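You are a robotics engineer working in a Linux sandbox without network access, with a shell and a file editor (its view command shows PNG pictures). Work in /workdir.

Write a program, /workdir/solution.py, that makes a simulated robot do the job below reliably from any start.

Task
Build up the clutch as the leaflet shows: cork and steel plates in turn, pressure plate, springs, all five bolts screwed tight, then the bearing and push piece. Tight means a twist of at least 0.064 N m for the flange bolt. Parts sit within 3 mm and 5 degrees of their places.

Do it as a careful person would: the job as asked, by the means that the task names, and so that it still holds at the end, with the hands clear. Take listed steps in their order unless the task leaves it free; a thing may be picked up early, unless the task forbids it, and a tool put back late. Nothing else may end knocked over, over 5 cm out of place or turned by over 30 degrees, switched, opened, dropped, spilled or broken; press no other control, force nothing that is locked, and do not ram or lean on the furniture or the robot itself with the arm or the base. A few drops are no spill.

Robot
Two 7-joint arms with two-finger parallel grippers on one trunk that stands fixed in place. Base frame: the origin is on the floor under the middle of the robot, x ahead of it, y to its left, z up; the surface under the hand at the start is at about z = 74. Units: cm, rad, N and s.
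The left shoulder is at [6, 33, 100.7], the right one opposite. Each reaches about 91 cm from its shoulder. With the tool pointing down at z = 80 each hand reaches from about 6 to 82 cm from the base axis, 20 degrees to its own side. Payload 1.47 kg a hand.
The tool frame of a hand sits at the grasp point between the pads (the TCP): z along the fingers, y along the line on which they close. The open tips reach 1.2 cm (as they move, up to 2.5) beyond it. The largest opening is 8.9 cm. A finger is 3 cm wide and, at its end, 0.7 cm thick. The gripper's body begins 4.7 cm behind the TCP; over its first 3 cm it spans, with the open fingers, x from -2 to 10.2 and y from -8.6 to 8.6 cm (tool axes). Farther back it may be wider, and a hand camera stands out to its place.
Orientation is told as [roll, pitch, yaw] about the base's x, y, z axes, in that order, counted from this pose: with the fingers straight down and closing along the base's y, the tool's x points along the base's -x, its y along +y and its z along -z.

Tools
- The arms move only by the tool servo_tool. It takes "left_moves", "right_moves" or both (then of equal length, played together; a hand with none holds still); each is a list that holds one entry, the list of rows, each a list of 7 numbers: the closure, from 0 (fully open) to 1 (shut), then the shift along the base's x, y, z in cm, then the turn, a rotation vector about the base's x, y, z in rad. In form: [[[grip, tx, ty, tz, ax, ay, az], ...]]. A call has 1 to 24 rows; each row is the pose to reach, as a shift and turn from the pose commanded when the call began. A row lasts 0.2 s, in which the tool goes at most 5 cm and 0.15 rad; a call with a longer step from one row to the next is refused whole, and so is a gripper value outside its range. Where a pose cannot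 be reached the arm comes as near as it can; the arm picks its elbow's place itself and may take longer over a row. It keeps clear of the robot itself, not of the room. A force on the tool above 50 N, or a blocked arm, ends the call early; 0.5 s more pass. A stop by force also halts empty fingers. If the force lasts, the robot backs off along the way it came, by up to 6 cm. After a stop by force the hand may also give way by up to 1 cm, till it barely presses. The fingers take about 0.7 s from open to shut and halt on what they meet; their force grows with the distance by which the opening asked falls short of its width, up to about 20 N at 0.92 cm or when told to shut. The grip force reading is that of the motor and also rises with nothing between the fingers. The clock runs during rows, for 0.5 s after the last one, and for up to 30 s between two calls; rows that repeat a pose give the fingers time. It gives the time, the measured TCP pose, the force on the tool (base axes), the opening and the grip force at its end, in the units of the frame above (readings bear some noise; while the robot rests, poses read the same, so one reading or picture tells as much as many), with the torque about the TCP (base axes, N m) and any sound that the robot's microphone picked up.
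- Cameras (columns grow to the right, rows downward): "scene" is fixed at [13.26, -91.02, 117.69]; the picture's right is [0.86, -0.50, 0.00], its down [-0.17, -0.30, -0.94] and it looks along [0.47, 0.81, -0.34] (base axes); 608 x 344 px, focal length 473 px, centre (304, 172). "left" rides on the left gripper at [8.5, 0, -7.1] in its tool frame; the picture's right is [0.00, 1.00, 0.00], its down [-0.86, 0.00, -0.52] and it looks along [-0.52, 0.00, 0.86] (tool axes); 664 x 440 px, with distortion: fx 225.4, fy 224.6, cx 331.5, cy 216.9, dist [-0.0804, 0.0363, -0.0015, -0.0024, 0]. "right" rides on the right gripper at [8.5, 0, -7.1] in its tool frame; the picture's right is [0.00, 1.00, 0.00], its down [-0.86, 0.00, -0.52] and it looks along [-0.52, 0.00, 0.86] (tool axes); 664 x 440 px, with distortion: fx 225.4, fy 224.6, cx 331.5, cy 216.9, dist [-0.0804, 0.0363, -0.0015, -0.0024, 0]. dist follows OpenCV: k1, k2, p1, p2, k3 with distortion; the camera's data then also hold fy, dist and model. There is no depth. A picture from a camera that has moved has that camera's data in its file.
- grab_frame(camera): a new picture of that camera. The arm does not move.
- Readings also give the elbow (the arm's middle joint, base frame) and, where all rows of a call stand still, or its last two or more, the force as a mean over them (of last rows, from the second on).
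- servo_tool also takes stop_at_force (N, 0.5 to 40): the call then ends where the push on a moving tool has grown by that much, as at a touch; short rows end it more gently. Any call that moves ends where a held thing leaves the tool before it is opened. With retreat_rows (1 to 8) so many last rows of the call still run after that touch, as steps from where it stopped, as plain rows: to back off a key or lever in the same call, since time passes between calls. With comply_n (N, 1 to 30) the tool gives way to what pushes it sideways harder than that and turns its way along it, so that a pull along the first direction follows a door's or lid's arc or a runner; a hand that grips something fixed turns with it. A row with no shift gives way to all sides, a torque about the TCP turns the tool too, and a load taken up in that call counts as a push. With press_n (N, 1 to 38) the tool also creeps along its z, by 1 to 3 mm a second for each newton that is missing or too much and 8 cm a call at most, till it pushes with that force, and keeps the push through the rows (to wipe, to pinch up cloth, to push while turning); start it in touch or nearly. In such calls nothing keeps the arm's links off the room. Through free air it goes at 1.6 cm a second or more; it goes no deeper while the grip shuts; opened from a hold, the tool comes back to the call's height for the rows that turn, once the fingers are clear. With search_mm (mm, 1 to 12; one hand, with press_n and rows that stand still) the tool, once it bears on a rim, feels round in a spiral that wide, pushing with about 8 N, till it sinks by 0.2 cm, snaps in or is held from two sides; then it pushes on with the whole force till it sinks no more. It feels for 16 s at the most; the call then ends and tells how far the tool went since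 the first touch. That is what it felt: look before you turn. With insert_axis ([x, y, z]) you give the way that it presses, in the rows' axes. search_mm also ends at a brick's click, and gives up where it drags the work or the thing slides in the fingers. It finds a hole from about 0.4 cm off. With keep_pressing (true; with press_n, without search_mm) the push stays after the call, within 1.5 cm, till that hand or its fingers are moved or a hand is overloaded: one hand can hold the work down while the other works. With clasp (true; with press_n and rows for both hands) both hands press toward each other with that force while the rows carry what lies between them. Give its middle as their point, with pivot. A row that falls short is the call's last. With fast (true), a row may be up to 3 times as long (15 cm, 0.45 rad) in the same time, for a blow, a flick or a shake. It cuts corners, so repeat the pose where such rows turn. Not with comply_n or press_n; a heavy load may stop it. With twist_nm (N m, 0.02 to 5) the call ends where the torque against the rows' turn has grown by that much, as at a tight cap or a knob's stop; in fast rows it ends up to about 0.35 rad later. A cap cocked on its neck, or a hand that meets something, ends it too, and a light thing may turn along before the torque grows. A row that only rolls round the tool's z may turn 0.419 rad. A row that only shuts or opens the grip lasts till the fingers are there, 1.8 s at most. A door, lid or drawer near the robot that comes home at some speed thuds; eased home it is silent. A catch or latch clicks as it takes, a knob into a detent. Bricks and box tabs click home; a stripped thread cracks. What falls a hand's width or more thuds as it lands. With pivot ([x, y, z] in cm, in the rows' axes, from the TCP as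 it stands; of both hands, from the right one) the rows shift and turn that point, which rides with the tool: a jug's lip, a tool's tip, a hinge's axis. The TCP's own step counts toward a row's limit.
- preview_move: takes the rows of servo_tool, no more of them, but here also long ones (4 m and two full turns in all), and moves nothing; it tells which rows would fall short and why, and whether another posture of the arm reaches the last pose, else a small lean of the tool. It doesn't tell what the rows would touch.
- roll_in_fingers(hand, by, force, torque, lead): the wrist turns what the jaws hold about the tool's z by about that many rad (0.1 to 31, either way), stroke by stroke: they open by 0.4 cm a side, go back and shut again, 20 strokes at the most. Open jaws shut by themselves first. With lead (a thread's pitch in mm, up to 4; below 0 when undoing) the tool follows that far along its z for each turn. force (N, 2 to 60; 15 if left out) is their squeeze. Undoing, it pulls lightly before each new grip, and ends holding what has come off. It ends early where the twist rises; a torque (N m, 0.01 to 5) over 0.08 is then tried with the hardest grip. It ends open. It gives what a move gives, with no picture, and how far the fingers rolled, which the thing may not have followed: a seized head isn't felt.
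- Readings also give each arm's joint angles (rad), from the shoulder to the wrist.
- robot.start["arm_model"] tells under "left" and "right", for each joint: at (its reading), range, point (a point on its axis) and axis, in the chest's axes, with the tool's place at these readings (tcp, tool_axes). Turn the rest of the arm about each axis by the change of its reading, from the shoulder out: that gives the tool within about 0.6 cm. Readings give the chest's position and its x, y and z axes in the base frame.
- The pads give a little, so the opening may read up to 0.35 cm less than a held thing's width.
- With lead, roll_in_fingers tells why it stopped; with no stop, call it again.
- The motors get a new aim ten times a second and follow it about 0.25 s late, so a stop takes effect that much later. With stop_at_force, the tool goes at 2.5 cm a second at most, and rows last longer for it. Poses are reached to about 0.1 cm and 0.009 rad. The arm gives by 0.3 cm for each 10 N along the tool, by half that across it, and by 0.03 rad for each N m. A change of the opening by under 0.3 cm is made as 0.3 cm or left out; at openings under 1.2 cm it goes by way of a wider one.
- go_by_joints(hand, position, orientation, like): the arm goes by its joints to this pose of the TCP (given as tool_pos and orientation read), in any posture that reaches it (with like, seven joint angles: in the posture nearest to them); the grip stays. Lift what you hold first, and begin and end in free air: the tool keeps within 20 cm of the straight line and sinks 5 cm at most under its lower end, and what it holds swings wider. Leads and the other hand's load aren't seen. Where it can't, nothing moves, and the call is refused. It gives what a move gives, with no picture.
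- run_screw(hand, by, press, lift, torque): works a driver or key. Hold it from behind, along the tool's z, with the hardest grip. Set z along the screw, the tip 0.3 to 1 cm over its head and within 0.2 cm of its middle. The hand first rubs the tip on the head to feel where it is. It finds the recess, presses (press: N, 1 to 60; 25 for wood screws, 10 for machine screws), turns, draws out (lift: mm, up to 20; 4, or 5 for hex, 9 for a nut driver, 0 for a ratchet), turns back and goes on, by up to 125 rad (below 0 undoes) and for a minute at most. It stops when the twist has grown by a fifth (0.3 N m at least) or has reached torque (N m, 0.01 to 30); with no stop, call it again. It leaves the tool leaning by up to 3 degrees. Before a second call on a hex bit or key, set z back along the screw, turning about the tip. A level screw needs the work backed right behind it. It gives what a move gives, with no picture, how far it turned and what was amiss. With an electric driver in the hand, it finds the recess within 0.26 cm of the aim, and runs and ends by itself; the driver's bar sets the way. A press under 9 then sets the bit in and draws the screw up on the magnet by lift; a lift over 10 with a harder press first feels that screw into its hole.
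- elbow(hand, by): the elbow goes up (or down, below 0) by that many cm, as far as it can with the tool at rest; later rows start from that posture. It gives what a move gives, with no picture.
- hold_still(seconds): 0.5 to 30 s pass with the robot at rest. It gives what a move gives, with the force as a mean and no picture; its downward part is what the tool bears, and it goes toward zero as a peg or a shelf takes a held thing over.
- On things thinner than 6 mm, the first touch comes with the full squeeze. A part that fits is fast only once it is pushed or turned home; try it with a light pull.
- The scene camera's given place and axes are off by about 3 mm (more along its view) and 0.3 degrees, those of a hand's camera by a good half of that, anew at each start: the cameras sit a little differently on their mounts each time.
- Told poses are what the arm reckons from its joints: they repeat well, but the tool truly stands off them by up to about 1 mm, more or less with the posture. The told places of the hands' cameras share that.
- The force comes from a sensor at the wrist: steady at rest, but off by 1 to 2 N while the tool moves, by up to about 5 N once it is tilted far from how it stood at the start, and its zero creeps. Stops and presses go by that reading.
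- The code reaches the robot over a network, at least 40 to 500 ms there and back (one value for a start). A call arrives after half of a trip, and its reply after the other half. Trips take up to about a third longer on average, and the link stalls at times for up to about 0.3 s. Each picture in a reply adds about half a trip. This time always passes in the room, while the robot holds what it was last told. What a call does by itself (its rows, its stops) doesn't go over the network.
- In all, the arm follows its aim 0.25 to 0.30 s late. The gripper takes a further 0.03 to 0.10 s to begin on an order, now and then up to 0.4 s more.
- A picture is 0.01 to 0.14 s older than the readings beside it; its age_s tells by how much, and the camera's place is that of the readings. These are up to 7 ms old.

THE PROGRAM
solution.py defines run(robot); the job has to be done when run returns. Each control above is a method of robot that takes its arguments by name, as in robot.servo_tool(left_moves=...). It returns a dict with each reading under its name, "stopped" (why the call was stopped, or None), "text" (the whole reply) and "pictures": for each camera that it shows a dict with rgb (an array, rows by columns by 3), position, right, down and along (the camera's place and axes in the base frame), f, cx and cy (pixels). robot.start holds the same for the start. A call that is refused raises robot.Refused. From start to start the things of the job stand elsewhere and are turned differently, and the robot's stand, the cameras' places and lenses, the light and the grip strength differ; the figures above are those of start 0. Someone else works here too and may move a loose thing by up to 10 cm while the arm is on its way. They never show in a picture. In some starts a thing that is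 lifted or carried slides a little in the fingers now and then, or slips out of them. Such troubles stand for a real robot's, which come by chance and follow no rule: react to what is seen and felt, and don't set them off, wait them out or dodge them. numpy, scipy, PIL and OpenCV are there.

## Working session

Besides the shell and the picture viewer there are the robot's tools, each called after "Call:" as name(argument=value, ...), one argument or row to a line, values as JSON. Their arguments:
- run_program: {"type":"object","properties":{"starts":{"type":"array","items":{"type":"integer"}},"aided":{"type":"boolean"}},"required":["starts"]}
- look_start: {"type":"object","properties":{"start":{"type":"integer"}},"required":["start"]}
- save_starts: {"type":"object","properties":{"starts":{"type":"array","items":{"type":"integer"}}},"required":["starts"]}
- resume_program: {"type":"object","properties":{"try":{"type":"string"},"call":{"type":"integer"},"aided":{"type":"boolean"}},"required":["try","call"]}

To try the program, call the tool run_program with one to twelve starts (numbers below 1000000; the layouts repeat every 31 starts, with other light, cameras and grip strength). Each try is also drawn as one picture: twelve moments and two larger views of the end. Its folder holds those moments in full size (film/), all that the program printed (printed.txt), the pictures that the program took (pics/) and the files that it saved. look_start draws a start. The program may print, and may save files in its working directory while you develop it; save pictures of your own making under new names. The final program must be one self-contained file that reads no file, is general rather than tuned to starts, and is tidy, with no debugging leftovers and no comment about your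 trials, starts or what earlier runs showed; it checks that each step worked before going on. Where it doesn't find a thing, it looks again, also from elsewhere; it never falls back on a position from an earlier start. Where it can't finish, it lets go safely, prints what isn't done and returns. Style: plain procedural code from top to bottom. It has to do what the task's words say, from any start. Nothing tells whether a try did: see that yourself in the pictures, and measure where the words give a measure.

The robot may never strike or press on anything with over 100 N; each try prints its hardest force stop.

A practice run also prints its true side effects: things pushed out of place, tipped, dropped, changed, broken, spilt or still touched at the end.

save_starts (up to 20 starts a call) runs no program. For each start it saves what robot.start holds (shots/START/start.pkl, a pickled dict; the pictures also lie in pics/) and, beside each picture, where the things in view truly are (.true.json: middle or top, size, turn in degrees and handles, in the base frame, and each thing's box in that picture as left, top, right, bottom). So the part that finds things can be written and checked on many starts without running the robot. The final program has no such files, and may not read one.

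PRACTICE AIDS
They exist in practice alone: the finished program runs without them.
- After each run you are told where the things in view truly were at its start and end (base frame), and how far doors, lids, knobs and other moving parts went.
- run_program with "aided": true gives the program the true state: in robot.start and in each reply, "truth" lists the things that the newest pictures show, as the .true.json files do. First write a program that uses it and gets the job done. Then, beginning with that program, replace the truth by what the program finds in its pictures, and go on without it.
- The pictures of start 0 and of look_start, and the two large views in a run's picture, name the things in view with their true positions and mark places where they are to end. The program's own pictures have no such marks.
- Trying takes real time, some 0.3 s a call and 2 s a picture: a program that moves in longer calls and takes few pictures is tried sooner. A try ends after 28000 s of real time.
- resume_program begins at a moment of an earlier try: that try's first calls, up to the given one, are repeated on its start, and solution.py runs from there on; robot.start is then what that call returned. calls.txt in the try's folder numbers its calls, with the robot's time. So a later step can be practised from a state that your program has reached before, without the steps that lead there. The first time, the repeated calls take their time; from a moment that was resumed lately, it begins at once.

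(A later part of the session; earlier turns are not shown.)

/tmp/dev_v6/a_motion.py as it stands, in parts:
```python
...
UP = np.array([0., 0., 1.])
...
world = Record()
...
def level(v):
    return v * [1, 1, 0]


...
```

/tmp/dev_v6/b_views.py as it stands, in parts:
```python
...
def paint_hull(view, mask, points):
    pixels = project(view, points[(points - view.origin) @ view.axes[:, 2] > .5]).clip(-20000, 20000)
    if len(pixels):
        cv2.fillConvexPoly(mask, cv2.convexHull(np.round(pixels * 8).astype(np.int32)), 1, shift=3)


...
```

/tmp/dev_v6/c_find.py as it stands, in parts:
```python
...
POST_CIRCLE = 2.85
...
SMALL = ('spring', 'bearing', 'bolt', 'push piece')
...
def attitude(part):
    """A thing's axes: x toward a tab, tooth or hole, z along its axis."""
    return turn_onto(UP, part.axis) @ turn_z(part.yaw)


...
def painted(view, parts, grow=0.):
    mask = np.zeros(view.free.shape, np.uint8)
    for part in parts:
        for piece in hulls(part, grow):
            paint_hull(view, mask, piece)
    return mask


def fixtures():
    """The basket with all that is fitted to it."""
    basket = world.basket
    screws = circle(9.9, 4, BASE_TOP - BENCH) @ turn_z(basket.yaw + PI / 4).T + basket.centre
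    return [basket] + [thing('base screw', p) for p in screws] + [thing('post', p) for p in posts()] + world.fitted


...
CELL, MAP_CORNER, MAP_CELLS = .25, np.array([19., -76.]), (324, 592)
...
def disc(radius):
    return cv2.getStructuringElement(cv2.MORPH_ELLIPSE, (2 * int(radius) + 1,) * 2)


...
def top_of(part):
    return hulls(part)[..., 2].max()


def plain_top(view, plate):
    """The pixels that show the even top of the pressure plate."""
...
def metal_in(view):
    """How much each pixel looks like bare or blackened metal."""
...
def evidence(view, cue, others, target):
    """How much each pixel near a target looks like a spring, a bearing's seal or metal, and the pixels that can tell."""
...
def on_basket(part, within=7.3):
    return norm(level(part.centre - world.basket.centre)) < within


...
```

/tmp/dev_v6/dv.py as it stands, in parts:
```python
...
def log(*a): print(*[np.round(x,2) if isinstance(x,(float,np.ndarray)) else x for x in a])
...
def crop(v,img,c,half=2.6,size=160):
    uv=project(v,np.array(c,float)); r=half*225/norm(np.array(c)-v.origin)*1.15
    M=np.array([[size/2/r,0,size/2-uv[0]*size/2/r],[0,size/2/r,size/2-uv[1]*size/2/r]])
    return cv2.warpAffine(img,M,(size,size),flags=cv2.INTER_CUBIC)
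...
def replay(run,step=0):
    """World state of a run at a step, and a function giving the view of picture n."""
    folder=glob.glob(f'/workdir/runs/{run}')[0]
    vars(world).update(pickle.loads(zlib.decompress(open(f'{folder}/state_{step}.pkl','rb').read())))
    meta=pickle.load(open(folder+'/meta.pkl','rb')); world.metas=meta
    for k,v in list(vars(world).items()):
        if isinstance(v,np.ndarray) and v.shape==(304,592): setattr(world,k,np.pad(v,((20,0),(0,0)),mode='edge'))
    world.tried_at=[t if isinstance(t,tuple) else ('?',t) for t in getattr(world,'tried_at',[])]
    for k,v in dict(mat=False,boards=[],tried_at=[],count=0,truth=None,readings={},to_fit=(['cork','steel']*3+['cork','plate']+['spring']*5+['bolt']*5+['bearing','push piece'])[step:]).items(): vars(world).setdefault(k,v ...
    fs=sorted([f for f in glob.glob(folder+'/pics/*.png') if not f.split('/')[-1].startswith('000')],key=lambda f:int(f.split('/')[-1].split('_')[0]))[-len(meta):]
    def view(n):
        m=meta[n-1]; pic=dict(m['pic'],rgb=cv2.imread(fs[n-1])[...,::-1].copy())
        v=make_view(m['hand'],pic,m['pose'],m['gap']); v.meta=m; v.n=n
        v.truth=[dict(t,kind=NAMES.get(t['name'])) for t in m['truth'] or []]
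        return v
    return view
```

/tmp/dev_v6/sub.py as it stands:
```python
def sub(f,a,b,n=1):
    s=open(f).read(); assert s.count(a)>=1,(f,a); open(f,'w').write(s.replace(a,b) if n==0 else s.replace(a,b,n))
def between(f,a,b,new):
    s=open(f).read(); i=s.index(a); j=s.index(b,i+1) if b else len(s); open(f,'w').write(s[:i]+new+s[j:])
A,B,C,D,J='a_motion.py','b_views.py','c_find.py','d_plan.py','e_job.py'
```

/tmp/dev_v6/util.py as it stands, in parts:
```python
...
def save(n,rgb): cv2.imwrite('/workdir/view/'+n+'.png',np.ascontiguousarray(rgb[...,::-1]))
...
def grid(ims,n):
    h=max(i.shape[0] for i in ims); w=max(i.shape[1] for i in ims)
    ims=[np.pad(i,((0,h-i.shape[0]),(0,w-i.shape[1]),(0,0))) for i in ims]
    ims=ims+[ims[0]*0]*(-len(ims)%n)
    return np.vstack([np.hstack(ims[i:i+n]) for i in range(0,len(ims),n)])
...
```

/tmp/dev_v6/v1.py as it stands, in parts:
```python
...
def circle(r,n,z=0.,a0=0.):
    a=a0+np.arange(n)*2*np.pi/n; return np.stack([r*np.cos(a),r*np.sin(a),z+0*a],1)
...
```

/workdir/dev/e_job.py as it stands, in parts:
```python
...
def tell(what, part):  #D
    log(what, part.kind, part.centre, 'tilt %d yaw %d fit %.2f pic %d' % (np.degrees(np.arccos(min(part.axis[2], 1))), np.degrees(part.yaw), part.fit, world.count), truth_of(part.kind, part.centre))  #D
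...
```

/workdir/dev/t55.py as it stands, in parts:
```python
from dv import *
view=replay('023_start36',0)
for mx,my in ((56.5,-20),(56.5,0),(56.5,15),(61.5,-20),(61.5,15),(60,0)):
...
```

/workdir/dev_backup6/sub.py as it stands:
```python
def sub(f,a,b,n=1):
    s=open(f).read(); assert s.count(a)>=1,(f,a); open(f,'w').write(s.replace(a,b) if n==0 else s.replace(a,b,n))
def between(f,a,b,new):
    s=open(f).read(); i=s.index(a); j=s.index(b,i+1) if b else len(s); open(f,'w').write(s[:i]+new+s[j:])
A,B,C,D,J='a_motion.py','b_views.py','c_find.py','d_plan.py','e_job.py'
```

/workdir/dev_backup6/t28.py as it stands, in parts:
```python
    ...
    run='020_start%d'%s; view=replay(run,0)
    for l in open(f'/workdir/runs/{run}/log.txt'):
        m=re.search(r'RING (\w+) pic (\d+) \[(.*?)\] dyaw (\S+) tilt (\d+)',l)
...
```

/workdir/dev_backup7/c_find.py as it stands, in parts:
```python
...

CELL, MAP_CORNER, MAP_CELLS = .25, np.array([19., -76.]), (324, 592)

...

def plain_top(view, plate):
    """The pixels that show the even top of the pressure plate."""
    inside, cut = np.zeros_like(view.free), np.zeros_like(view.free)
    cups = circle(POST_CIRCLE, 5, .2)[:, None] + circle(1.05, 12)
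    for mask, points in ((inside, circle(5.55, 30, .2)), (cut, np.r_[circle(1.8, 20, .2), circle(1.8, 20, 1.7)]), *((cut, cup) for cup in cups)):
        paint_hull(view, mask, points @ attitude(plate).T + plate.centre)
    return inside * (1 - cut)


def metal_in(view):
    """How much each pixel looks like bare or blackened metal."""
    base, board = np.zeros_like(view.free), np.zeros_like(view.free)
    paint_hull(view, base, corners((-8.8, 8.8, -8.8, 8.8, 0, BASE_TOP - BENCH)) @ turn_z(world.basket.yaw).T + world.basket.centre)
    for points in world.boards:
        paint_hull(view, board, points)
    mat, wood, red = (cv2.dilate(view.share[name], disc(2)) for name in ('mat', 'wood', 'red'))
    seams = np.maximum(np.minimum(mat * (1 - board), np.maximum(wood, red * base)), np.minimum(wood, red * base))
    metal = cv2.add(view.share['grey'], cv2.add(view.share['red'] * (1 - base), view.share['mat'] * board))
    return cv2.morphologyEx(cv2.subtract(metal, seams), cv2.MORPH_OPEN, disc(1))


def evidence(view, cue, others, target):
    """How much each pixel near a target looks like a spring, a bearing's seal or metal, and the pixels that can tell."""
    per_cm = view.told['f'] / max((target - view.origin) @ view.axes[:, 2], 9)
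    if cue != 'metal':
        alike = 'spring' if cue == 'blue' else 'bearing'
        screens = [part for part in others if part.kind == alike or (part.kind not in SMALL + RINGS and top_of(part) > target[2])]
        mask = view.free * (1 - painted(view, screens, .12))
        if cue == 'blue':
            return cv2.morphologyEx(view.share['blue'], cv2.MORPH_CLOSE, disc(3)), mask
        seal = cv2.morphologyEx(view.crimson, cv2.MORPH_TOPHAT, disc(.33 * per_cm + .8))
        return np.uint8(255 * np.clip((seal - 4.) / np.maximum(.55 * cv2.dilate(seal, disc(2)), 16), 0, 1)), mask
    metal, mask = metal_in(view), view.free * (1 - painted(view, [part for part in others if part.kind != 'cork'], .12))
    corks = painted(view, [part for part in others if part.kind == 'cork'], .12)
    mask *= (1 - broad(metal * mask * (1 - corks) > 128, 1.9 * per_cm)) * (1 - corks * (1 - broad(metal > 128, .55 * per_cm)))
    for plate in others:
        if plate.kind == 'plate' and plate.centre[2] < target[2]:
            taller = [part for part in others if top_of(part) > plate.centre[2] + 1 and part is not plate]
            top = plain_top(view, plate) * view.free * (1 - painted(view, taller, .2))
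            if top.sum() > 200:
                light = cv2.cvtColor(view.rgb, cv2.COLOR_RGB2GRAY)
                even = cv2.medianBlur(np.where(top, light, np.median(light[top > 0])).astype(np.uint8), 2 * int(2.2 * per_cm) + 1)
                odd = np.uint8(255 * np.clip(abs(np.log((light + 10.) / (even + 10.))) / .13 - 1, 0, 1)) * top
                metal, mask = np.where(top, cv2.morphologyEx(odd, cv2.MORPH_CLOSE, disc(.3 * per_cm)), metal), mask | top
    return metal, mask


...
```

```bash
cd /workdir/runs; for r in 025_start69 025_start75; do echo "## $r"; sed -n '/== STEP 9/,$p' $r/log.txt | grep -E "STEP|INJECT|SETBACK|CRASH|SURVEY|not found|on plate|TRY|drag|set down| grip |shut| top " | cut -c1-200; done
```

```text
## 025_start69
508 == STEP 9 spring
508 TRY spring [42.48, -26.82, 75.6] 0
525  grip right fit lean 0.00 cost 0.0 open 2.8 rise 0.00 [42.45, -26.83, 78.83]
531  shut short 0.0 gap 1.48 of 1.5 [0.04, 0.06, -0.06] [0.1, -0.3, 0.0]
539 INJECT drop spring [-1.92, 0.42, 85.6] pic 95
539 SETBACK the spring slipped out
602  on plate spring [52.54, 0.14, 81.63] tilt 89 yaw 0 fit 0.82 pic 113 TRUTH [0.16, 0.06, -0.03] yaw 97 tilt 90
602  on plate push piece [55.69, -3.29, 81.79] tilt 86 yaw 0 fit 0.57 pic 113 
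602  on plate push piece [58.66, -3.92, 84.35] tilt 91 yaw 0 fit 0.67 pic 113 
602  on plate bolt [56.15, -3.32, 84.6] tilt 107 yaw 0 fit 0.52 pic 113 
602  on plate push piece [53.29, -2.29, 82.14] tilt 90 yaw 0 fit 0.51 pic 113 
602  on plate push piece [58.82, -2.21, 81.59] tilt 90 yaw 0 fit 0.58 pic 113 
602 SURVEY pic 113 spr[51, 13] spr[65, 28] spr[47, -22] bea[77, -6] bol[49, 9] bol[66, 6] pus[64, -9] bol[69, 8] bol[59, -9] bol[69, 0] spr[53, 0] pus[59, -4] MISSING []
602 TRY spring [52.54, 0.14, 81.63] 0
612  drag right [52.85, -0.33, 85.21] lean 0.30 [-3.23, -1.34, 0.0]
634   dragged [-3.24, -1.38, -0.15]
645  grip right fit lean 0.95 cost 3.6 open 2.8 rise 0.31 [47.78, -0.87, 82.29]
653  shut short 0.0 gap 1.43 of 1.5 [-0.02, -0.01, -0.05] [0.3, -0.7, 0.0]
692   top spring [-0.01, -0.05, -0.1]
693 == STEP 10 spring
693 TRY spring [65.29, 27.58, 74.82] 0
711  grip left fit lean 0.95 cost 2.5 open 2.8 rise 0.00 [62.99, 27.84, 76.83]
716  shut short 0.0 gap 1.43 of 1.5 [0.04, -0.04, -0.04] [-1.2, -0.6, -0.4]
752   top spring [-0.06, 0.05, -0.13]
753 == STEP 11 spring
753 TRY spring [50.65, 12.57, 74.74] 0
772  grip right rough lean 0.00 cost 2.0 open 2.9 rise 0.00 [50.6, 11.87, 76.75]
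778  shut short 0.0 gap 1.43 of 1.6 [-0.03, -0.01, -0.07] [0.0, -0.4, 0.3]
791  set down spring [41.98, 0.03, 74.78] [0.78, -0.62, 0.0]
791 TRY spring [41.98, 0.03, 74.78] 0
801  grip right fit lean 0.95 cost 2.5 open 2.8 rise 0.00 [40.42, 1.25, 76.8]
806  shut short 0.0 gap 1.43 of 1.5 [0.02, 0.03, -0.04] [0.5, -0.2, 0.5]
817 INJECT drop spring [2.08, -4.99, 85.6] pic 133
817 SETBACK the spring slipped out
896  on plate spring [58.57, -5.68, 82.4] tilt 14 yaw 0 fit 0.90 pic 151 TRUTH [0.13, 0.08, 0.0] yaw 32 tilt 15
896  on plate bolt [58.9, -1.78, 81.0] tilt 0 yaw 0 fit 0.69 pic 151 
896  on plate push piece [60.97, 0.98, 82.12] tilt 23 yaw 0 fit 0.68 pic 151 
896  on plate bolt [55.99, 1.56, 83.59] tilt 179 yaw 0 fit 0.50 pic 151 
896  on plate push piece [60.32, 1.24, 85.09] tilt 36 yaw 0 fit 0.76 pic 151 
896  on plate bolt [54.55, -0.31, 83.44] tilt 107 yaw 0 fit 0.68 pic 151 
896 SURVEY pic 151 spr[47, -22] bea[77, -6] bol[66, 6] pus[64, -9] bol[49, 9] bol[69, 8] bol[69, 0] spr[59, -6] bol[59, -2] pus[61, 1] bol[60, 1] bol[55, 0] MISSING []
896 TRY spring [58.57, -5.68, 82.4] 0
913  grip left fit lean 0.00 cost 0.3 open 2.8 rise 0.00 [58.67, -5.91, 85.62]
918  shut short 0.0 gap 1.56 of 1.5 [-0.06, -0.01, 0.0] [-0.3, -0.6, 1.1]
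949   top spring [-0.03, 0.04, -0.13]
950 == STEP 12 spring
950 TRY spring [47.31, -22.0, 75.19] 0
963  grip left fit lean 0.95 cost 2.5 open 2.8 rise 0.00 [44.97, -21.82, 77.35]
970  shut short 0.0 gap 1.43 of 1.5 [-0.01, 0.01, -0.02] [-1.0, -0.9, -0.3]
1008   top spring [0.03, 0.0, -0.09]
1009 == STEP 13 bolt
1009 TRY bolt [58.9, -1.78, 81.0] 0
1022    not found; saw [('push piece', [58.5, -1.4, 81.6], np.float64(0.54)), ('bolt', [56.2, 1.5, 83.8], np.float64(0.53))] pic 165
1022 SETBACK the bolt is not where it was
1079 SURVEY pic 181 bea[77, -6] bol[69, 0] bol[66, 6] bol[49, 9] bol[59, -9] pus[64, -9] bol[69, 8] MISSING []
1079 TRY bolt [68.9, -0.14, 75.5] 0
1118  grip right fit lean 0.00 cost 0.0 open 2.5 rise 0.00 [68.92, -0.07, 78.24]
1125  shut short 0.0 gap 1.4 of 1.2 [-0.01, -0.02, -0.04] [0.0, 0.4, 0.5]
1133 INJECT drop bolt [-2.84, -4.17, 85.6] pic 184
1133 SETBACK the bolt slipped out
1199  on plate bolt [55.63, 1.45, 83.72] tilt 107 yaw 0 fit 0.67 pic 202 
1199  on plate push piece [59.24, -1.77, 83.42] tilt 90 yaw 0 fit 0.46 pic 202 
1199  on plate bolt [57.04, -4.0, 82.37] tilt 108 yaw 0 fit 0.52 pic 202 
1199  on plate push piece [55.28, -3.0, 82.45] tilt 90 yaw 0 fit 0.77 pic 202 
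1199 SURVEY pic 202 bea[77, -6] bol[66, 6] bol[49, 9] pus[64, -9] pus[59, -9] bol[69, 8] bol[56, 1] bol[55, -3] MISSING []
1199 TRY bolt [55.63, 1.45, 83.72] 0
1215    not found; saw [('push piece', [54.2, -4.1, 81.9], 0.46), ('push piece', [55.7, -4.8, 81.6], 0.57), ('push piece', [58.5, -3.5, 82.0], 0.61)] pic 204
1215 SETBACK the bolt is not where it was
1297  on plate push piece [59.18, -1.77, 81.63] tilt 89 yaw 0 fit 0.73 pic 222 
1297  on plate push piece [55.37, -4.04, 81.57] tilt 90 yaw 0 fit 0.54 pic 222 
1297  on plate push piece [58.25, -4.13, 81.56] tilt 86 yaw 0 fit 0.48 pic 222 
1297  on plate push piece [61.1, -3.23, 84.54] tilt 89 yaw 0 fit 0.47 pic 222 
1297  on plate bolt [54.21, -3.51, 82.58] tilt 107 yaw 0 fit 0.51 pic 222 
1297 SURVEY pic 222 bea[77, -6] bol[66, 6] bol[49, 9] bol[59, -9] bol[64, -9] bol[69, 8] pus[59, -2] MISSING []
1297 TRY bolt [68.89, 7.81, 75.5] 0
1312  grip left fit lean 0.00 cost 0.0 open 2.5 rise 0.00 [68.91, 7.84, 78.24]
1316  shut short 0.0 gap 1.2 of 1.2 [0.04, 0.05, -0.01] [-0.2, -0.2, 1.1]
1344   top bolt [-0.02, -0.03, 0.51]
1428   top bolt [0.03, 0.01, 0.2]
1509   top bolt [0.0, 0.01, -0.1]
1510 == STEP 14 bolt
1510 TRY bolt [66.01, 6.31, 74.87] 0
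1530  grip left rough lean 0.20 cost 3.0 open 3.1 rise 0.36 [65.63, 6.28, 77.75]
1536  shut short 0.0 gap 0.0 of 1.8 [0.24, -0.02, 0.63] [0.9, 0.3, 9.0]
1539 SETBACK the grip on the bolt failed
1590 SURVEY pic 246 bea[77, -6] bol[66, 6] bol[49, 9] bol[64, -9] bol[59, -9] pus[21, 39] MISSING []
1590 TRY bolt [59.21, -9.45, 76.2] 0
1619  grip right rough lean 0.10 cost 1.6 open 3.1 rise 0.00 [59.92, -10.16, 78.05]
1626  shut short 0.0 gap 1.56 of 1.8 [0.02, 0.02, 0.03] [0.2, 0.7, 0.1]
1637  set down bolt [42.05, -0.02, 75.18] [0.8, -0.09, -0.59]
1637 TRY bolt [42.05, -0.02, 75.18] 0
1652  grip right pass lean 0.00 cost 0.0 open 1.9 rise 0.00 [44.12, -0.49, 77.21]
1657  shut short 0.0 gap 0.96 of 0.6 [0.08, -0.02, -0.06] [0.2, 0.4, 0.4]
1659 SETBACK the grip on the bolt failed
1711 SURVEY pic 268 bea[77, -6] bol[66, 6] bol[64, -9] bol[49, 9] pus[42, 0] MISSING ['bolt']
1728   top bolt [0.01, 0.01, -0.63]
1730 TRY bolt [48.94, 8.97, 74.97] 0
1747  grip right rough lean 0.00 cost 2.7 open 3.1 rise 0.36 [49.19, 9.74, 77.38]
1753  shut short 0.0 gap 1.77 of 1.8 [-0.04, 0.03, -0.03] [0.1, 0.9, 0.0]
1764  set down bolt [42.57, 6.29, 74.97] [0.95, 0.02, -0.31]
1768   top bolt [0.1, -0.04, -0.66]
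1769 TRY bolt [42.57, 6.29, 74.97] 0
1778  grip right pass lean 0.00 cost 0.0 open 1.9 rise 0.00 [40.75, 6.13, 77.32]
1783  shut short 0.0 gap 0.57 of 0.6 [-0.07, -0.02, 0.02] [-0.1, 0.9, 0.0]
1811 INJECT drop bolt [-1.29, 2.25, 86.2] pic 274
1811 SETBACK the bolt slipped out
1884  on plate push piece [55.05, -2.7, 82.4] tilt 89 yaw 0 fit 0.62 pic 292 
1884  on plate bolt [59.77, 0.18, 84.95] tilt 0 yaw 0 fit 0.59 pic 292 TRUTH [-0.47, -0.18, -2.25] yaw 115 tilt 0
1884 SURVEY pic 292 bea[77, -6] bol[66, 6] bol[56, 22] pus[42, 0] bol[64, -9] bol[55, -3] MISSING []
1884 TRY bolt [55.36, -2.92, 82.32] 0
1891    not found; saw [('bolt', [55.5, 3.5, 81.8], 0.69), ('push piece', [55.7, -4.1, 82.7], 0.55), ('bolt', [59.7, -3.2, 83.3], 0.49), ('bolt', [58.7, 3.7, 81.7], 0.46), ('bolt', [52.3, -0.9, 82.7],
1891 SETBACK the bolt is not where it was
1953 SURVEY pic 310 bea[77, -6] bol[66, 6] bol[56, 22] bol[64, -9] bol[42, 0] pus[20, 11] MISSING []
1953 TRY bolt [56.07, 22.42, 75.07] 0
1974  grip left pass lean 0.00 cost 0.5 open 1.9 rise 0.00 [54.63, 23.66, 77.21]
1980  shut short 0.0 gap 0.57 of 0.6 [0.0, 0.01, -0.03] [-0.3, -0.7, 1.9]
2023   top bolt [0.02, 0.03, 0.53]
2101   top bolt [-0.02, 0.04, 0.22]
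2183   top bolt [-0.04, -0.03, -0.08]
2184 == STEP 15 bolt
## 025_start75
423 == STEP 9 spring
423 TRY spring [77.65, -17.02, 77.0] 0
432  grip right fit lean 0.10 cost 0.2 open 2.8 rise 0.00 [77.57, -17.33, 80.22]
437  shut short 0.0 gap 1.43 of 1.5 [-0.01, -0.01, -0.05] [-0.1, 0.5, 0.1]
444 INJECT drop spring [3.43, -0.38, 85.6] pic 77
444 SETBACK the spring slipped out
512  on plate spring [61.65, -16.42, 81.55] tilt 89 yaw 0 fit 0.85 pic 95 TRUTH [0.05, 0.02, 0.05] yaw -124 tilt 90
512  on plate push piece [59.87, -13.85, 83.79] tilt 89 yaw 0 fit 0.48 pic 95 
512  on plate bolt [56.28, -12.67, 83.54] tilt 107 yaw 0 fit 0.71 pic 95 
512  on plate bolt [57.81, -12.06, 85.39] tilt 108 yaw 0 fit 0.64 pic 95 
512 SURVEY pic 95 spr[81, 14] spr[79, -48] spr[53, -23] bea[64, 16] bol[43, -18] bol[69, -7] bol[33, -22] pus[47, -19] bol[69, -19] bol[69, -15] spr[62, -16] bol[56, -13] MISSING []
512 TRY spring [61.65, -16.42, 81.55] 0
539  grip right pass lean 0.00 cost 0.5 open 2.8 rise 0.00 [62.67, -17.04, 83.77]
547  shut short 0.0 gap 1.43 of 1.5 [-0.01, -0.05, -0.06] [0.2, 0.2, 0.0]
590   top spring [-0.03, 0.04, -0.09]
591 == STEP 10 spring
591 TRY spring [81.48, 14.25, 75.6] 0
604  grip left fit lean 0.30 cost 0.7 open 2.8 rise 0.00 [80.94, 14.75, 78.72]
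610  shut short 0.0 gap 1.43 of 1.5 [0.08, 0.01, -0.05] [-0.4, 0.2, 1.3]
633   top spring [0.04, -0.02, -0.1]
634 == STEP 11 spring
634 TRY spring [52.52, -23.25, 76.4] 0
653  grip right fit lean 0.00 cost 0.5 open 2.8 rise 0.00 [52.53, -24.15, 79.63]
657  shut short 0.0 gap 1.43 of 1.5 [-0.02, 0.03, -0.0] [0.5, 0.5, -0.4]
666 INJECT drop spring [1.56, 4.17, 85.6] pic 110
666 SETBACK the spring slipped out
734  on plate spring [57.94, -10.63, 82.5] tilt 0 yaw 0 fit 0.82 pic 128 TRUTH [0.06, -0.17, -0.0] yaw 112 tilt 0
734  on plate bolt [58.95, -16.21, 81.73] tilt 107 yaw 0 fit 0.59 pic 128 
734  on plate bolt [56.96, -12.54, 85.27] tilt 108 yaw 0 fit 0.75 pic 128 
734  on plate push piece [60.51, -12.26, 83.25] tilt 89 yaw 0 fit 0.71 pic 128 
734  on plate bolt [58.94, -8.73, 85.23] tilt 107 yaw 0 fit 0.56 pic 128 
734 SURVEY pic 128 spr[79, -48] bea[64, 16] bol[43, -18] bol[33, -22] bol[69, -7] bol[69, -15] bol[69, -19] pus[47, -19] spr[58, -11] bol[57, -13] pus[61, -12] MISSING []
734 TRY spring [57.94, -10.63, 82.5] 0
752  grip left fit lean 0.40 cost 3.1 open 2.3 rise 0.33 [57.94, -8.89, 85.54]
757  shut short 0.0 gap 1.43 of 1.5 [0.03, -0.04, -0.01] [0.0, -0.4, 1.0]
794   top spring [-0.01, -0.03, -0.1]
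796 == STEP 12 spring
796 TRY spring [79.09, -47.95, 76.1] 0
811  grip right fit lean 0.20 cost 0.5 open 2.8 rise 0.00 [78.54, -47.75, 79.28]
818  shut short 0.0 gap 1.51 of 1.5 [-0.01, -0.01, 0.01] [0.3, 0.4, -0.2]
857   top spring [-0.08, 0.01, 0.07]
858 == STEP 13 bolt
858 TRY bolt [56.96, -12.54, 85.27] 0
867    not found; saw [('push piece', [55.3, -17.4, 81.9], 0.55)] pic 143
867 SETBACK the bolt is not where it was
920 SURVEY pic 159 bol[43, -18] bol[33, -22] bea[64, 16] bol[69, -7] pus[47, -19] bol[69, -19] bol[69, -15] pus[20, -32] MISSING []
920 TRY bolt [68.93, -14.83, 75.5] 0
945  grip right fit lean 0.00 cost 0.0 open 2.5 rise 0.00 [68.96, -14.82, 78.24]
950  shut short 0.0 gap 1.25 of 1.2 [-0.0, 0.02, 0.07] [0.7, 0.4, 2.3]
958 INJECT drop bolt [-0.7, -2.33, 85.6] pic 162
958 SETBACK the bolt slipped out
1005 SURVEY pic 178 bol[50, -29] bea[64, 16] bol[43, -18] bol[33, -22] bol[69, -7] pus[47, -19] bol[69, -19] MISSING []
1005 TRY bolt [68.94, -18.8, 75.5] 0
1029  grip right fit lean 0.00 cost 0.0 open 2.5 rise 0.00 [68.97, -18.8, 78.24]
1036  shut short 0.0 gap 1.2 of 1.2 [0.06, -0.08, 0.09] [0.5, 0.1, 1.3]
1066   top bolt [0.04, 0.02, 0.68]
1141   top bolt [0.03, 0.02, 0.37]
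1223   top bolt [-0.01, -0.01, 0.08]
1224 == STEP 14 bolt
1224 TRY bolt [68.92, -6.84, 75.5] 0
1235  grip right fit lean 0.00 cost 0.0 open 2.5 rise 0.00 [68.97, -6.87, 78.24]
1239  shut short 0.0 gap 1.2 of 1.2 [0.1, -0.01, 0.14] [1.2, -0.1, 1.9]
1250 INJECT drop bolt [-1.23, -1.05, 86.2] pic 186
1250 SETBACK the bolt slipped out
1317  on plate push piece [56.02, -17.99, 81.48] tilt 75 yaw 0 fit 0.57 pic 204 
1317  on plate push piece [55.63, -13.53, 84.82] tilt 179 yaw 0 fit 0.57 pic 204 
1317  on plate bolt [53.04, -17.79, 84.02] tilt 108 yaw 0 fit 0.49 pic 204 
1317  on plate bolt [60.53, -16.16, 83.84] tilt 106 yaw 0 fit 0.59 pic 204 
1317 SURVEY pic 204 bol[50, -30] bol[43, -18] bea[64, 16] bol[33, -22] pus[47, -19] bol[61, -16] MISSING []
1317 TRY bolt [60.53, -16.16, 83.84] 0
1331    not found; saw [('bolt', [57.6, -12.9, 84.8], np.float64(0.5)), ('push piece', [55.4, -18.7, 81.8], 0.53), ('bolt', [57.9, -10.8, 81.7], np.float64(0.59))] pic 206
1331 SETBACK the bolt is not where it was
1401  on plate push piece [55.55, -18.28, 81.62] tilt 90 yaw 0 fit 0.72 pic 224 
1401  on plate bolt [53.17, -14.55, 84.07] tilt 107 yaw 0 fit 0.51 pic 224 TRUTH [1.83, -1.35, -1.57] yaw 126 tilt 12
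1401  on plate bolt [55.15, -13.16, 83.96] tilt 107 yaw 0 fit 0.76 pic 224 
1401  on plate bolt [52.76, -16.16, 84.06] tilt 107 yaw 0 fit 0.45 pic 224 TRUTH [2.24, 0.26, -1.56] yaw 126 tilt 12
1401 SURVEY pic 224 bea[64, 16] bol[50, -29] bol[43, -18] bol[33, -22] pus[47, -19] pus[56, -18] bol[55, -13] MISSING []
1401 TRY bolt [55.15, -13.16, 83.96] 1
1411    not found; saw [('push piece', [59.2, -17.3, 81.8], 0.56), ('push piece', [57.6, -19.3, 81.4], np.float64(0.6))] pic 226
1411 SETBACK the bolt is not where it was
1478  on plate push piece [55.89, -17.84, 81.54] tilt 87 yaw 0 fit 0.52 pic 244 
1478  on plate bolt [55.05, -10.95, 81.72] tilt 106 yaw 0 fit 0.50 pic 244 
1478  on plate bolt [52.75, -12.0, 81.0] tilt 0 yaw 0 fit 0.72 pic 244 
1478  on plate bolt [58.66, -16.5, 81.0] tilt 0 yaw 0 fit 0.45 pic 244 
1478 SURVEY pic 244 bol[50, -29] bea[64, 16] bol[33, -22] bol[43, -18] pus[47, -19] bol[53, -12] MISSING []
1478 TRY bolt [52.75, -12.0, 81.0] 0
1492    not found; saw [('bolt', [55.4, -12.1, 83.9], 0.6)] pic 246
1492 SETBACK the bolt is not where it was
1562  on plate bolt [53.92, -17.4, 84.85] tilt 107 yaw 0 fit 0.47 pic 264 TRUTH [1.08, 1.5, -2.35] yaw 126 tilt 12
1562  on plate bolt [60.63, -15.56, 82.92] tilt 110 yaw 0 fit 0.48 pic 264 
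1562  on plate bolt [53.52, -18.86, 83.63] tilt 179 yaw 0 fit 0.48 pic 264 
1562 SURVEY pic 264 bol[50, -29] bol[43, -18] bea[64, 16] bol[33, -22] pus[47, -19] MISSING ['bolt']
1570   top bolt [0.01, 0.02, -0.52]
1571 TRY bolt [50.17, -29.46, 75.23] 0
1590  grip right rough lean 0.10 cost 1.2 open 3.1 rise 0.00 [50.12, -29.68, 77.19]
1597  shut short 0.0 gap 1.79 of 1.8 [0.06, -0.0, -0.0] [0.9, 0.7, -0.7]
1608  set down bolt [42.0, -0.04, 75.18] [0.8, 0.12, -0.59]
1614   top bolt [-0.0, -0.05, -0.67]
1615 TRY bolt [42.0, -0.04, 75.18] 0
1624  grip right pass lean 0.00 cost 0.0 open 1.9 rise 0.00 [39.61, 0.26, 77.38]
1629  shut short 0.0 gap 0.57 of 0.6 [-0.01, -0.02, 0.0] [0.6, 0.4, -0.8]
1676   top bolt [-0.01, 0.0, 0.52]
1750   top bolt [-0.0, 0.03, 0.21]
1825   top bolt [0.03, 0.04, -0.08]
1848   top bolt [-0.01, 0.01, -0.08]
1848 == STEP 15 bolt
```

```bash
cd /workdir/dev; export OMP_NUM_THREADS=1; cat > t58.py <<'EOF'
from dv import *
I=[]
for run,step,pics in (('025_start69',13,(201,202,221,222)),('025_start75',14,(203,204,223,224))):
    view=replay(run,step); c=level(world.basket.centre)+UP*81.5
    for n in pics:
        v=view(n); I.append(crop(v,v.rgb,c,7,320))
    for n in pics:
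        v=view(n); e,m=evidence(v,'metal',fixtures(),c+UP); I.append(crop(v,np.dstack([e*m,e*m,np.maximum(e*m,(1-m)*120)]).astype(np.uint8),c,7,320))
save('a',grid(I,4))
EOF
python t58.py
```

```text
(no output)
```

View /workdir/view/a.png

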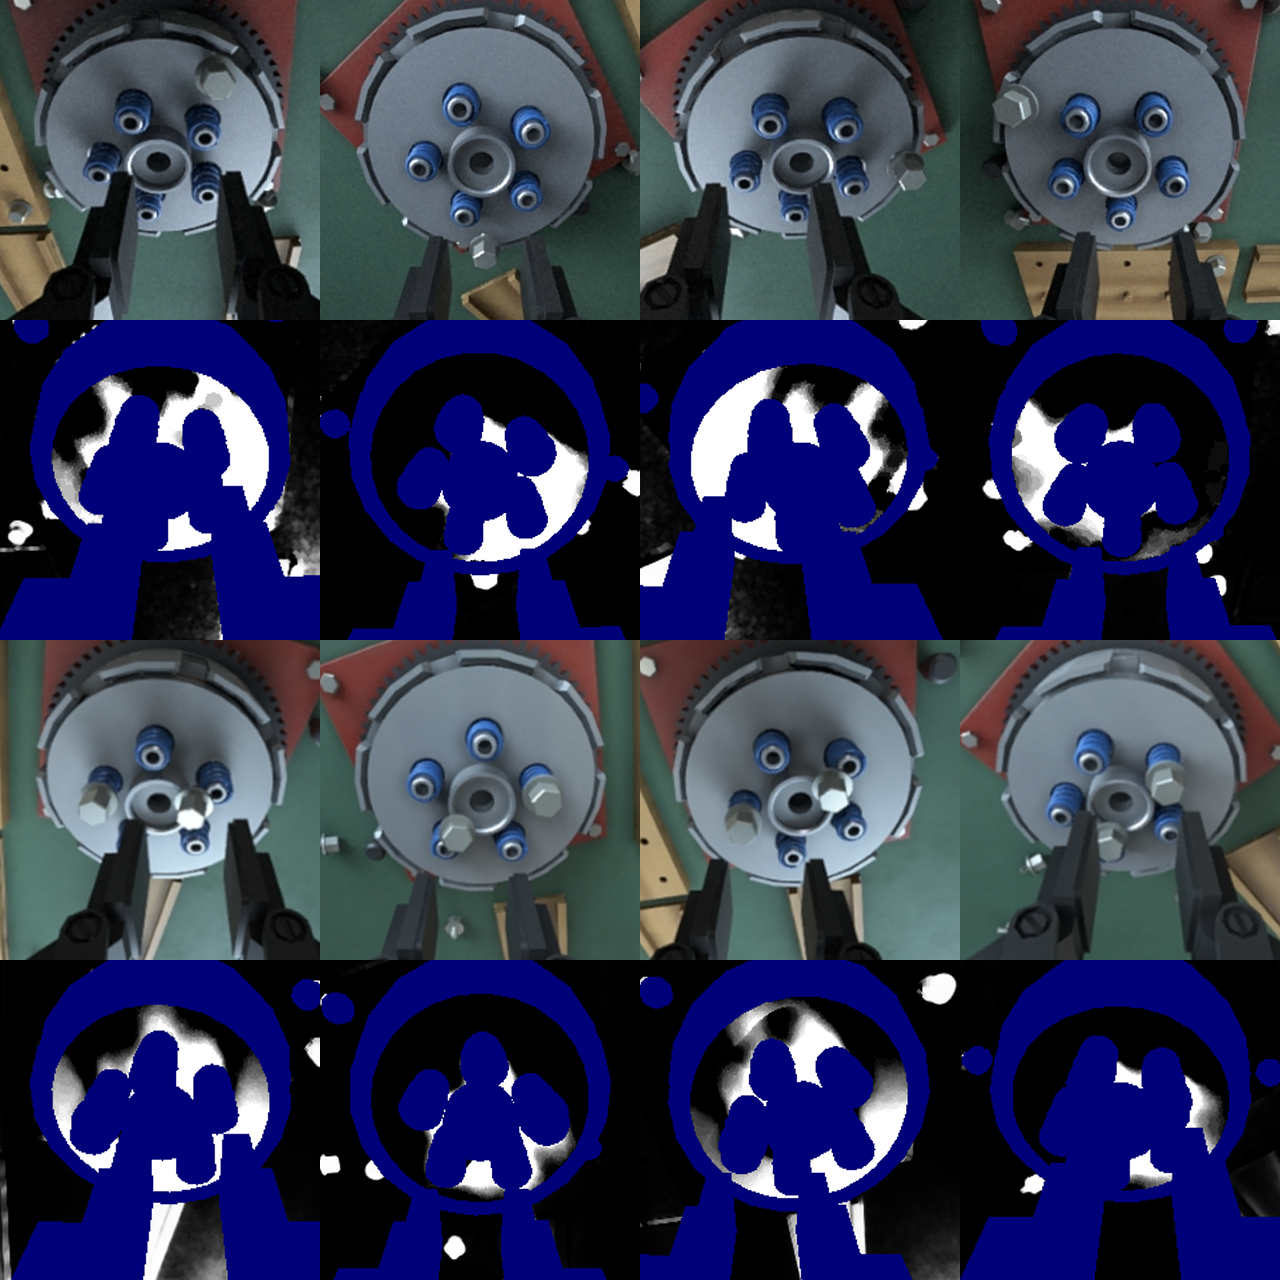

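```bash
cd /workdir/dev; export OMP_NUM_THREADS=1; cat > t58.py <<'EOF'
from dv import *
I=[]
def pics(run,key):
    return [int(l.split('pic')[1].split()[0]) for l in open(f'/workdir/runs/{run}/log.txt') if key in l]
for run,step,ns in (('025_start69',13,(201,202,221,222)),('025_start75',14,(203,204,223,224))):
    view=replay(run,step); c=level(world.basket.centre)+UP*81.5
    for n in ns:
        v=view(n); rgb=cv2.GaussianBlur(v.rgb.astype(np.float32),(0,0),1.)+4
        top=plain_top(v,world.fitted[0])*v.free
        w=np.log(rgb[...,0]/rgb[...,2]); w-=np.median(w[top>0]); g=np.log(rgb[...,1]/rgb[...,2]); g-=np.median(g[top>0])
        I.append(crop(v,np.uint8(np.clip(np.dstack([w,w,w])*600+80,0,255)),c,7,320))
for run,step,n in (('024_start65',19,0),('024_start66',19,0),('024_start67',19,0),('024_start74',19,0),('023_start32',19,0),('023_start33',19,0),('023_start36',19,0),('023_start37',19,0)):
    view=replay(run,step); c=level(world.basket.centre)+UP*81.5
    v=view(len(world.metas)); rgb=cv2.GaussianBlur(v.rgb.astype(np.float32),(0,0),1.)+4
    top=plain_top(v,world.fitted[0])*v.free
    w=np.log(rgb[...,0]/rgb[...,2]); w-=np.median(w[top>0])
    I.append(crop(v,np.hstack([np.uint8(np.clip(np.dstack([w,w,w])*600+80,0,255))]),c,7,320))
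save('a',grid(I,4))
EOF
python t58.py
```

```text
(no output)
```

View /workdir/view/a.png

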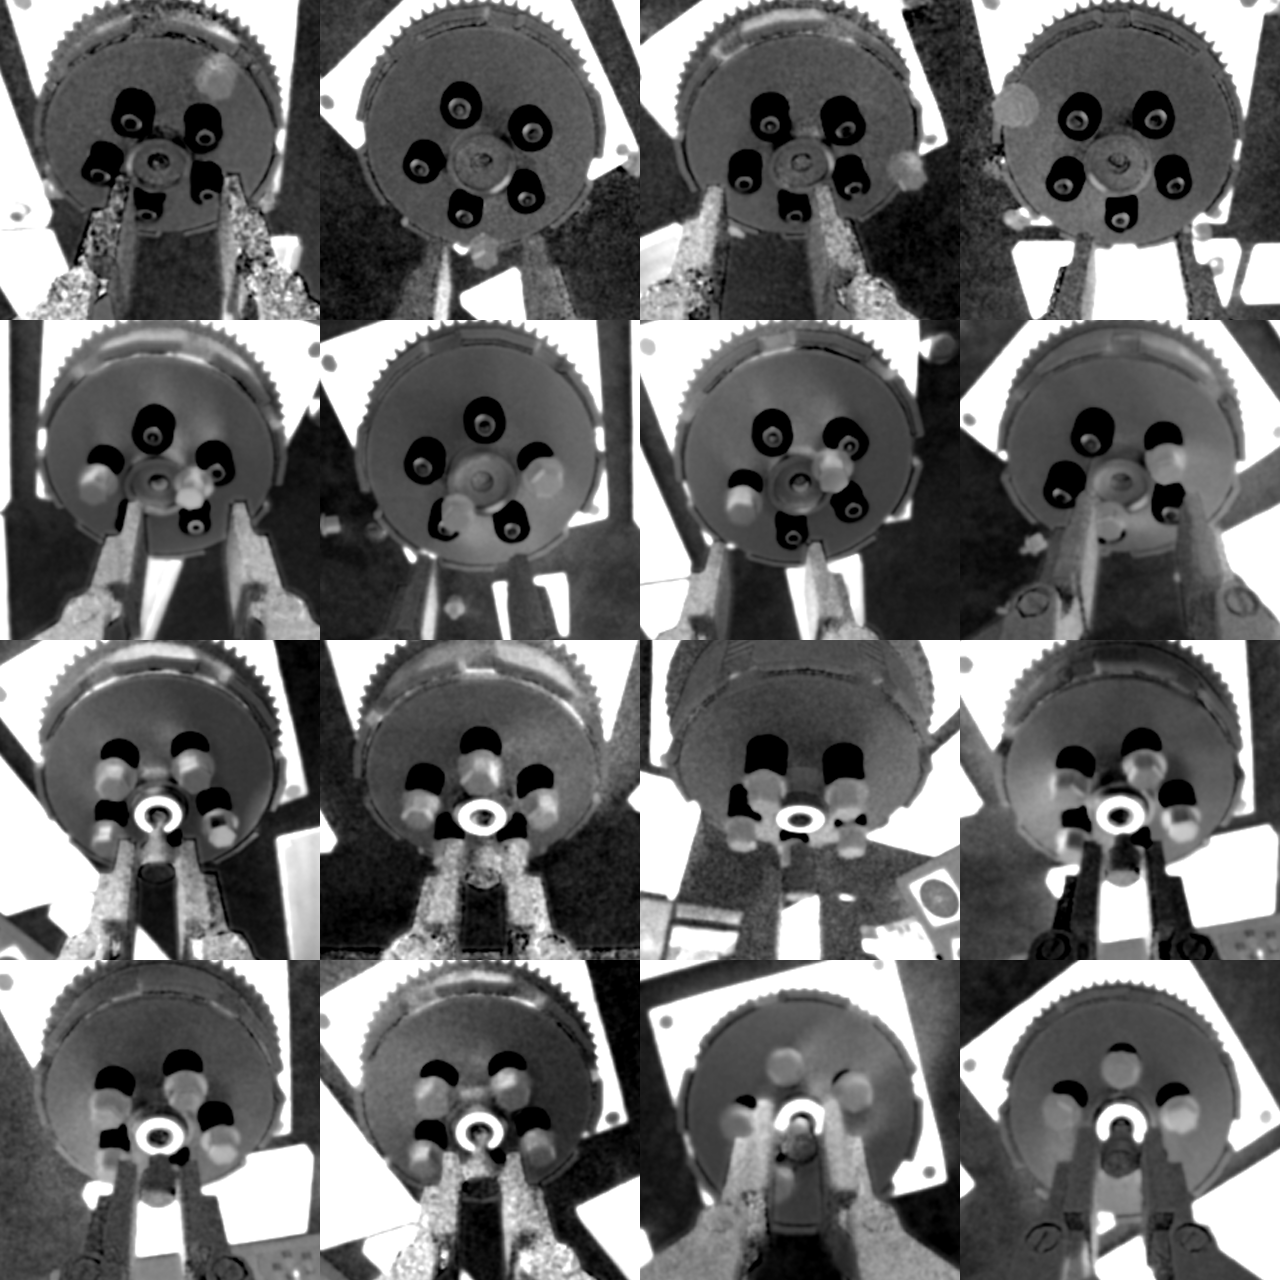

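```bash
cd /workdir/dev; export OMP_NUM_THREADS=1; cat bench.py; for r in ../runs/02[1-5]_*; do awk '/== STEP 7/,/== STEP 8/' $r/log.txt | grep -E "set down|SETBACK| seen" | cut -c1-120 | sed "s|^|$(basename $r) |"; done
```

```text
"""bench.py PATTERN [per-run] : survey benchmark"""
from sv import *
import sys, multiprocessing as mp
quiet(); cv2.setNumThreads(1)
def one(x):
    r,s,g=x; V,T=load_survey(r,s,g); t0=time.time(); survey(V); dt=time.time()-t0
    P=[p for p in world.parts if p.kind in SMALL]; out=[]; used=set()
    T=[t for t in T if not (norm(level(np.array(t['centre'])-world.basket.centre))<3.2 and t['centre'][2]>80)]
    for t in T:
        d=[norm(p.centre-t['centre']) for p in P]+[9]; k=int(np.argmin(d))
        if d[k]>1.3: out.append('MISS %s%s'%(t['kind'][:3],t['centre'])); continue
        p=P[k]; used.add(k); tilt=np.degrees(np.arccos(p.axis[2])); tt=t['tilt'] if p.kind in HEADED else min(t['tilt'],180-t['tilt'])
        if p.kind!=t['kind']: out.append('KIND %s%s'%(t['kind'][:3],t['centre']))
        elif p.kind=='bearing' or d[k]>.5 or abs(tilt-tt)>20 or p.fit<.55: out.append('%s e%.2f t%d/%d f%.2f'%(p.kind[:3],d[k],tilt,tt,p.fit))
    for kind in SMALL:
        Q=sorted([p for p in P if p.kind==kind],key=lambda p:-p.fit); n=world.to_fit.count(kind)
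        out+=['XTRA %s%s %.2f'%(kind[:3],(p.centre-level(world.basket.centre)).round(0).astype(int).tolist(),p.fit) for p in Q[n:]]
        out+=['low %s%s %.2f'%(kind[:3],(p.centre-level(world.basket.centre)).round(0).astype(int).tolist(),p.fit) for p in Q[:n] if p.fit<.55]
        if len(Q)<n: out.append('SHORT %s'%kind)
    return '%s/%d/%d %.0fs '%(r[1:3]+r[9:].rjust(3,'_'),s,g[0],dt)+' | '.join(out).replace(', ',' ')
if __name__=='__main__':
    S=surveys(sys.argv[1]); per=int(sys.argv[2]) if len(sys.argv)>2 else 99; X=[]
    for r in sorted({x[0] for x in S}):
        L=[x for x in S if x[0]==r]; X+=[L[k] for k in sorted(set(np.linspace(0,len(L)-1,min(per,len(L))).round().astype(int)))]
    with mp.Pool(2) as pool:
        for line in pool.imap(one,X): print(line,flush=True)
021_start10 293 SETBACK the plate slipped out
021_start21 696 SETBACK -0.0011261261261261701 is not a number from 0 to 1
021_start21 731 SETBACK the plate has moved
021_start3 337 SETBACK -0.0011261261261261701 is not a number from 0 to 1
021_start4 497 SETBACK -0.0011261261261261701 is not a number from 0 to 1
021_start6 376 SETBACK -0.0011261261261261701 is not a number from 0 to 1
023_start40 327 SETBACK the plate has moved
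023_start45 306 SETBACK the bolt is not where it was
023_start61 548 SETBACK the bolt is not where it was
023_start61 606 SETBACK the push piece is not where it was
023_start61 666 SETBACK the bolt is not where it was
023_start61 729 SETBACK the bolt is not where it was
```

```bash
cd /workdir/dev; export OMP_NUM_THREADS=1; python - <<'EOF'
from sub import *
between(C,"def plain_top(view, plate):","def metal_in(view):",'''def excess(image, plain, radius):
    """By how much an image exceeds the level of the plain pixels round about."""
    weight = np.float32(plain)
    for _ in range(3):
        blurred = [cv2.blur(cv2.blur(x, (radius, radius)), (radius, radius)) for x in (weight * image, weight)]
        above = image - (blurred[0] + .01 * np.median(image[plain])) / (blurred[1] + .01)
        weight = np.float32(plain & (above < np.percentile(above[plain], 80)))
    return above


def unlike_plate(view, plate, others, per_cm):
    """How much warmer or darker than the pressure plate each pixel over it is, and the pixels that can tell."""
    taller = [part for part in others if part.kind in SMALL and top_of(part) > plate.centre[2] + 1]
    clear = painted(view, [plate] + [part for part in others if part.kind == 'post'], .5 * on_basket(plate) - .15)
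    clear *= view.free * (1 - painted(view, [part for part in taller if part.kind != 'spring'], .15))
    cups, springs = np.zeros_like(clear), painted(view, taller, .25)
    for points in (np.r_[circle(1.8, 20, .2), circle(1.8, 20, 1.7)], *(circle(POST_CIRCLE, 5, .2)[:, None] + circle(1.05, 12))):
        paint_hull(view, cups, points @ attitude(plate).T + plate.centre)
    plain = clear * painted(view, [plate], -.15) * (1 - cups) * (1 - springs) > 0
    if plain.sum() < 200:
        return 0, 0 * clear
    red, _, blue = np.log(cv2.split(cv2.GaussianBlur(view.rgb.astype(np.float32), (0, 0), 1) + 4))
    warm, dark = (excess(image, plain, int(3.5 * per_cm)) for image in (red - blue, -blue))
    odd = np.maximum((warm - .04) / .04 * (warm < .35), plain * (dark - .55) / .2).clip(0, 1)
    odd = cv2.morphologyEx(np.uint8(255 * odd) * clear, cv2.MORPH_OPEN, disc(.22 * per_cm))
    return odd, clear * (plain | (odd > 100) | (warm > -.1) & (springs == 0))


''')
between(C,"            taller = [part for part in others if top_of(part) > plate.centre[2] + 1 and part is not plate]","    return metal, mask",'''            odd, clear = unlike_plate(view, plate, others, per_cm)
            metal, mask = np.where(clear, odd, metal), mask | clear
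''')
sub(C,"CELL, MAP_CORNER, MAP_CELLS = .25, np.array([19., -76.]), (324, 592)","CELL, MAP_CORNER, MAP_CELLS = .25, np.array([17., -76.]), (332, 592)")
EOF
python - <<'EOF'
s=open('dv.py').read()
s=s.replace("if isinstance(v,np.ndarray) and v.shape==(304,592): setattr(world,k,np.pad(v,((20,0),(0,0)),mode='edge'))","if isinstance(v,np.ndarray) and v.ndim==2 and v.shape[1]==592: setattr(world,k,np.pad(v,((MAP_CELLS[0]-len(v),0),(0,0)),mode='edge'))")
s=s.replace("dict(mat=False,boards=[]","dict(dropped=False,mat=False,boards=[]")
open('dv.py','w').write(s)
EOF
cat > t58.py <<'EOF'
from dv import *
I=[]
for run,step,pics in (('025_start69',13,(201,202,221,222)),('025_start75',14,(203,204,223,224))):
    view=replay(run,step); c=level(world.basket.centre)+UP*81.5
    for n in pics:
        v=view(n); e,m=evidence(v,'metal',fixtures(),c+UP); I.append(crop(v,np.dstack([e*m,e*m,np.maximum(e*m,(1-m)*120)]).astype(np.uint8),c,7,320))
for run,step,n in (('024_start65',19,0),('024_start66',19,0),('024_start67',19,0),('024_start74',19,0),('023_start32',19,0),('023_start33',19,0),('023_start36',19,0),('023_start37',19,0)):
    view=replay(run,step); c=level(world.basket.centre)+UP*81.5
    v=view(len(world.metas)); world.fitted=world.fitted[:8]; e,m=evidence(v,'metal',fixtures(),c+UP); I.append(crop(v,np.dstack([e*m,e*m,np.maximum(e*m,(1-m)*120)]).astype(np.uint8),c,7,320))
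save('a',grid(I,4))
EOF
python t58.py
```

```text
(no output)
```

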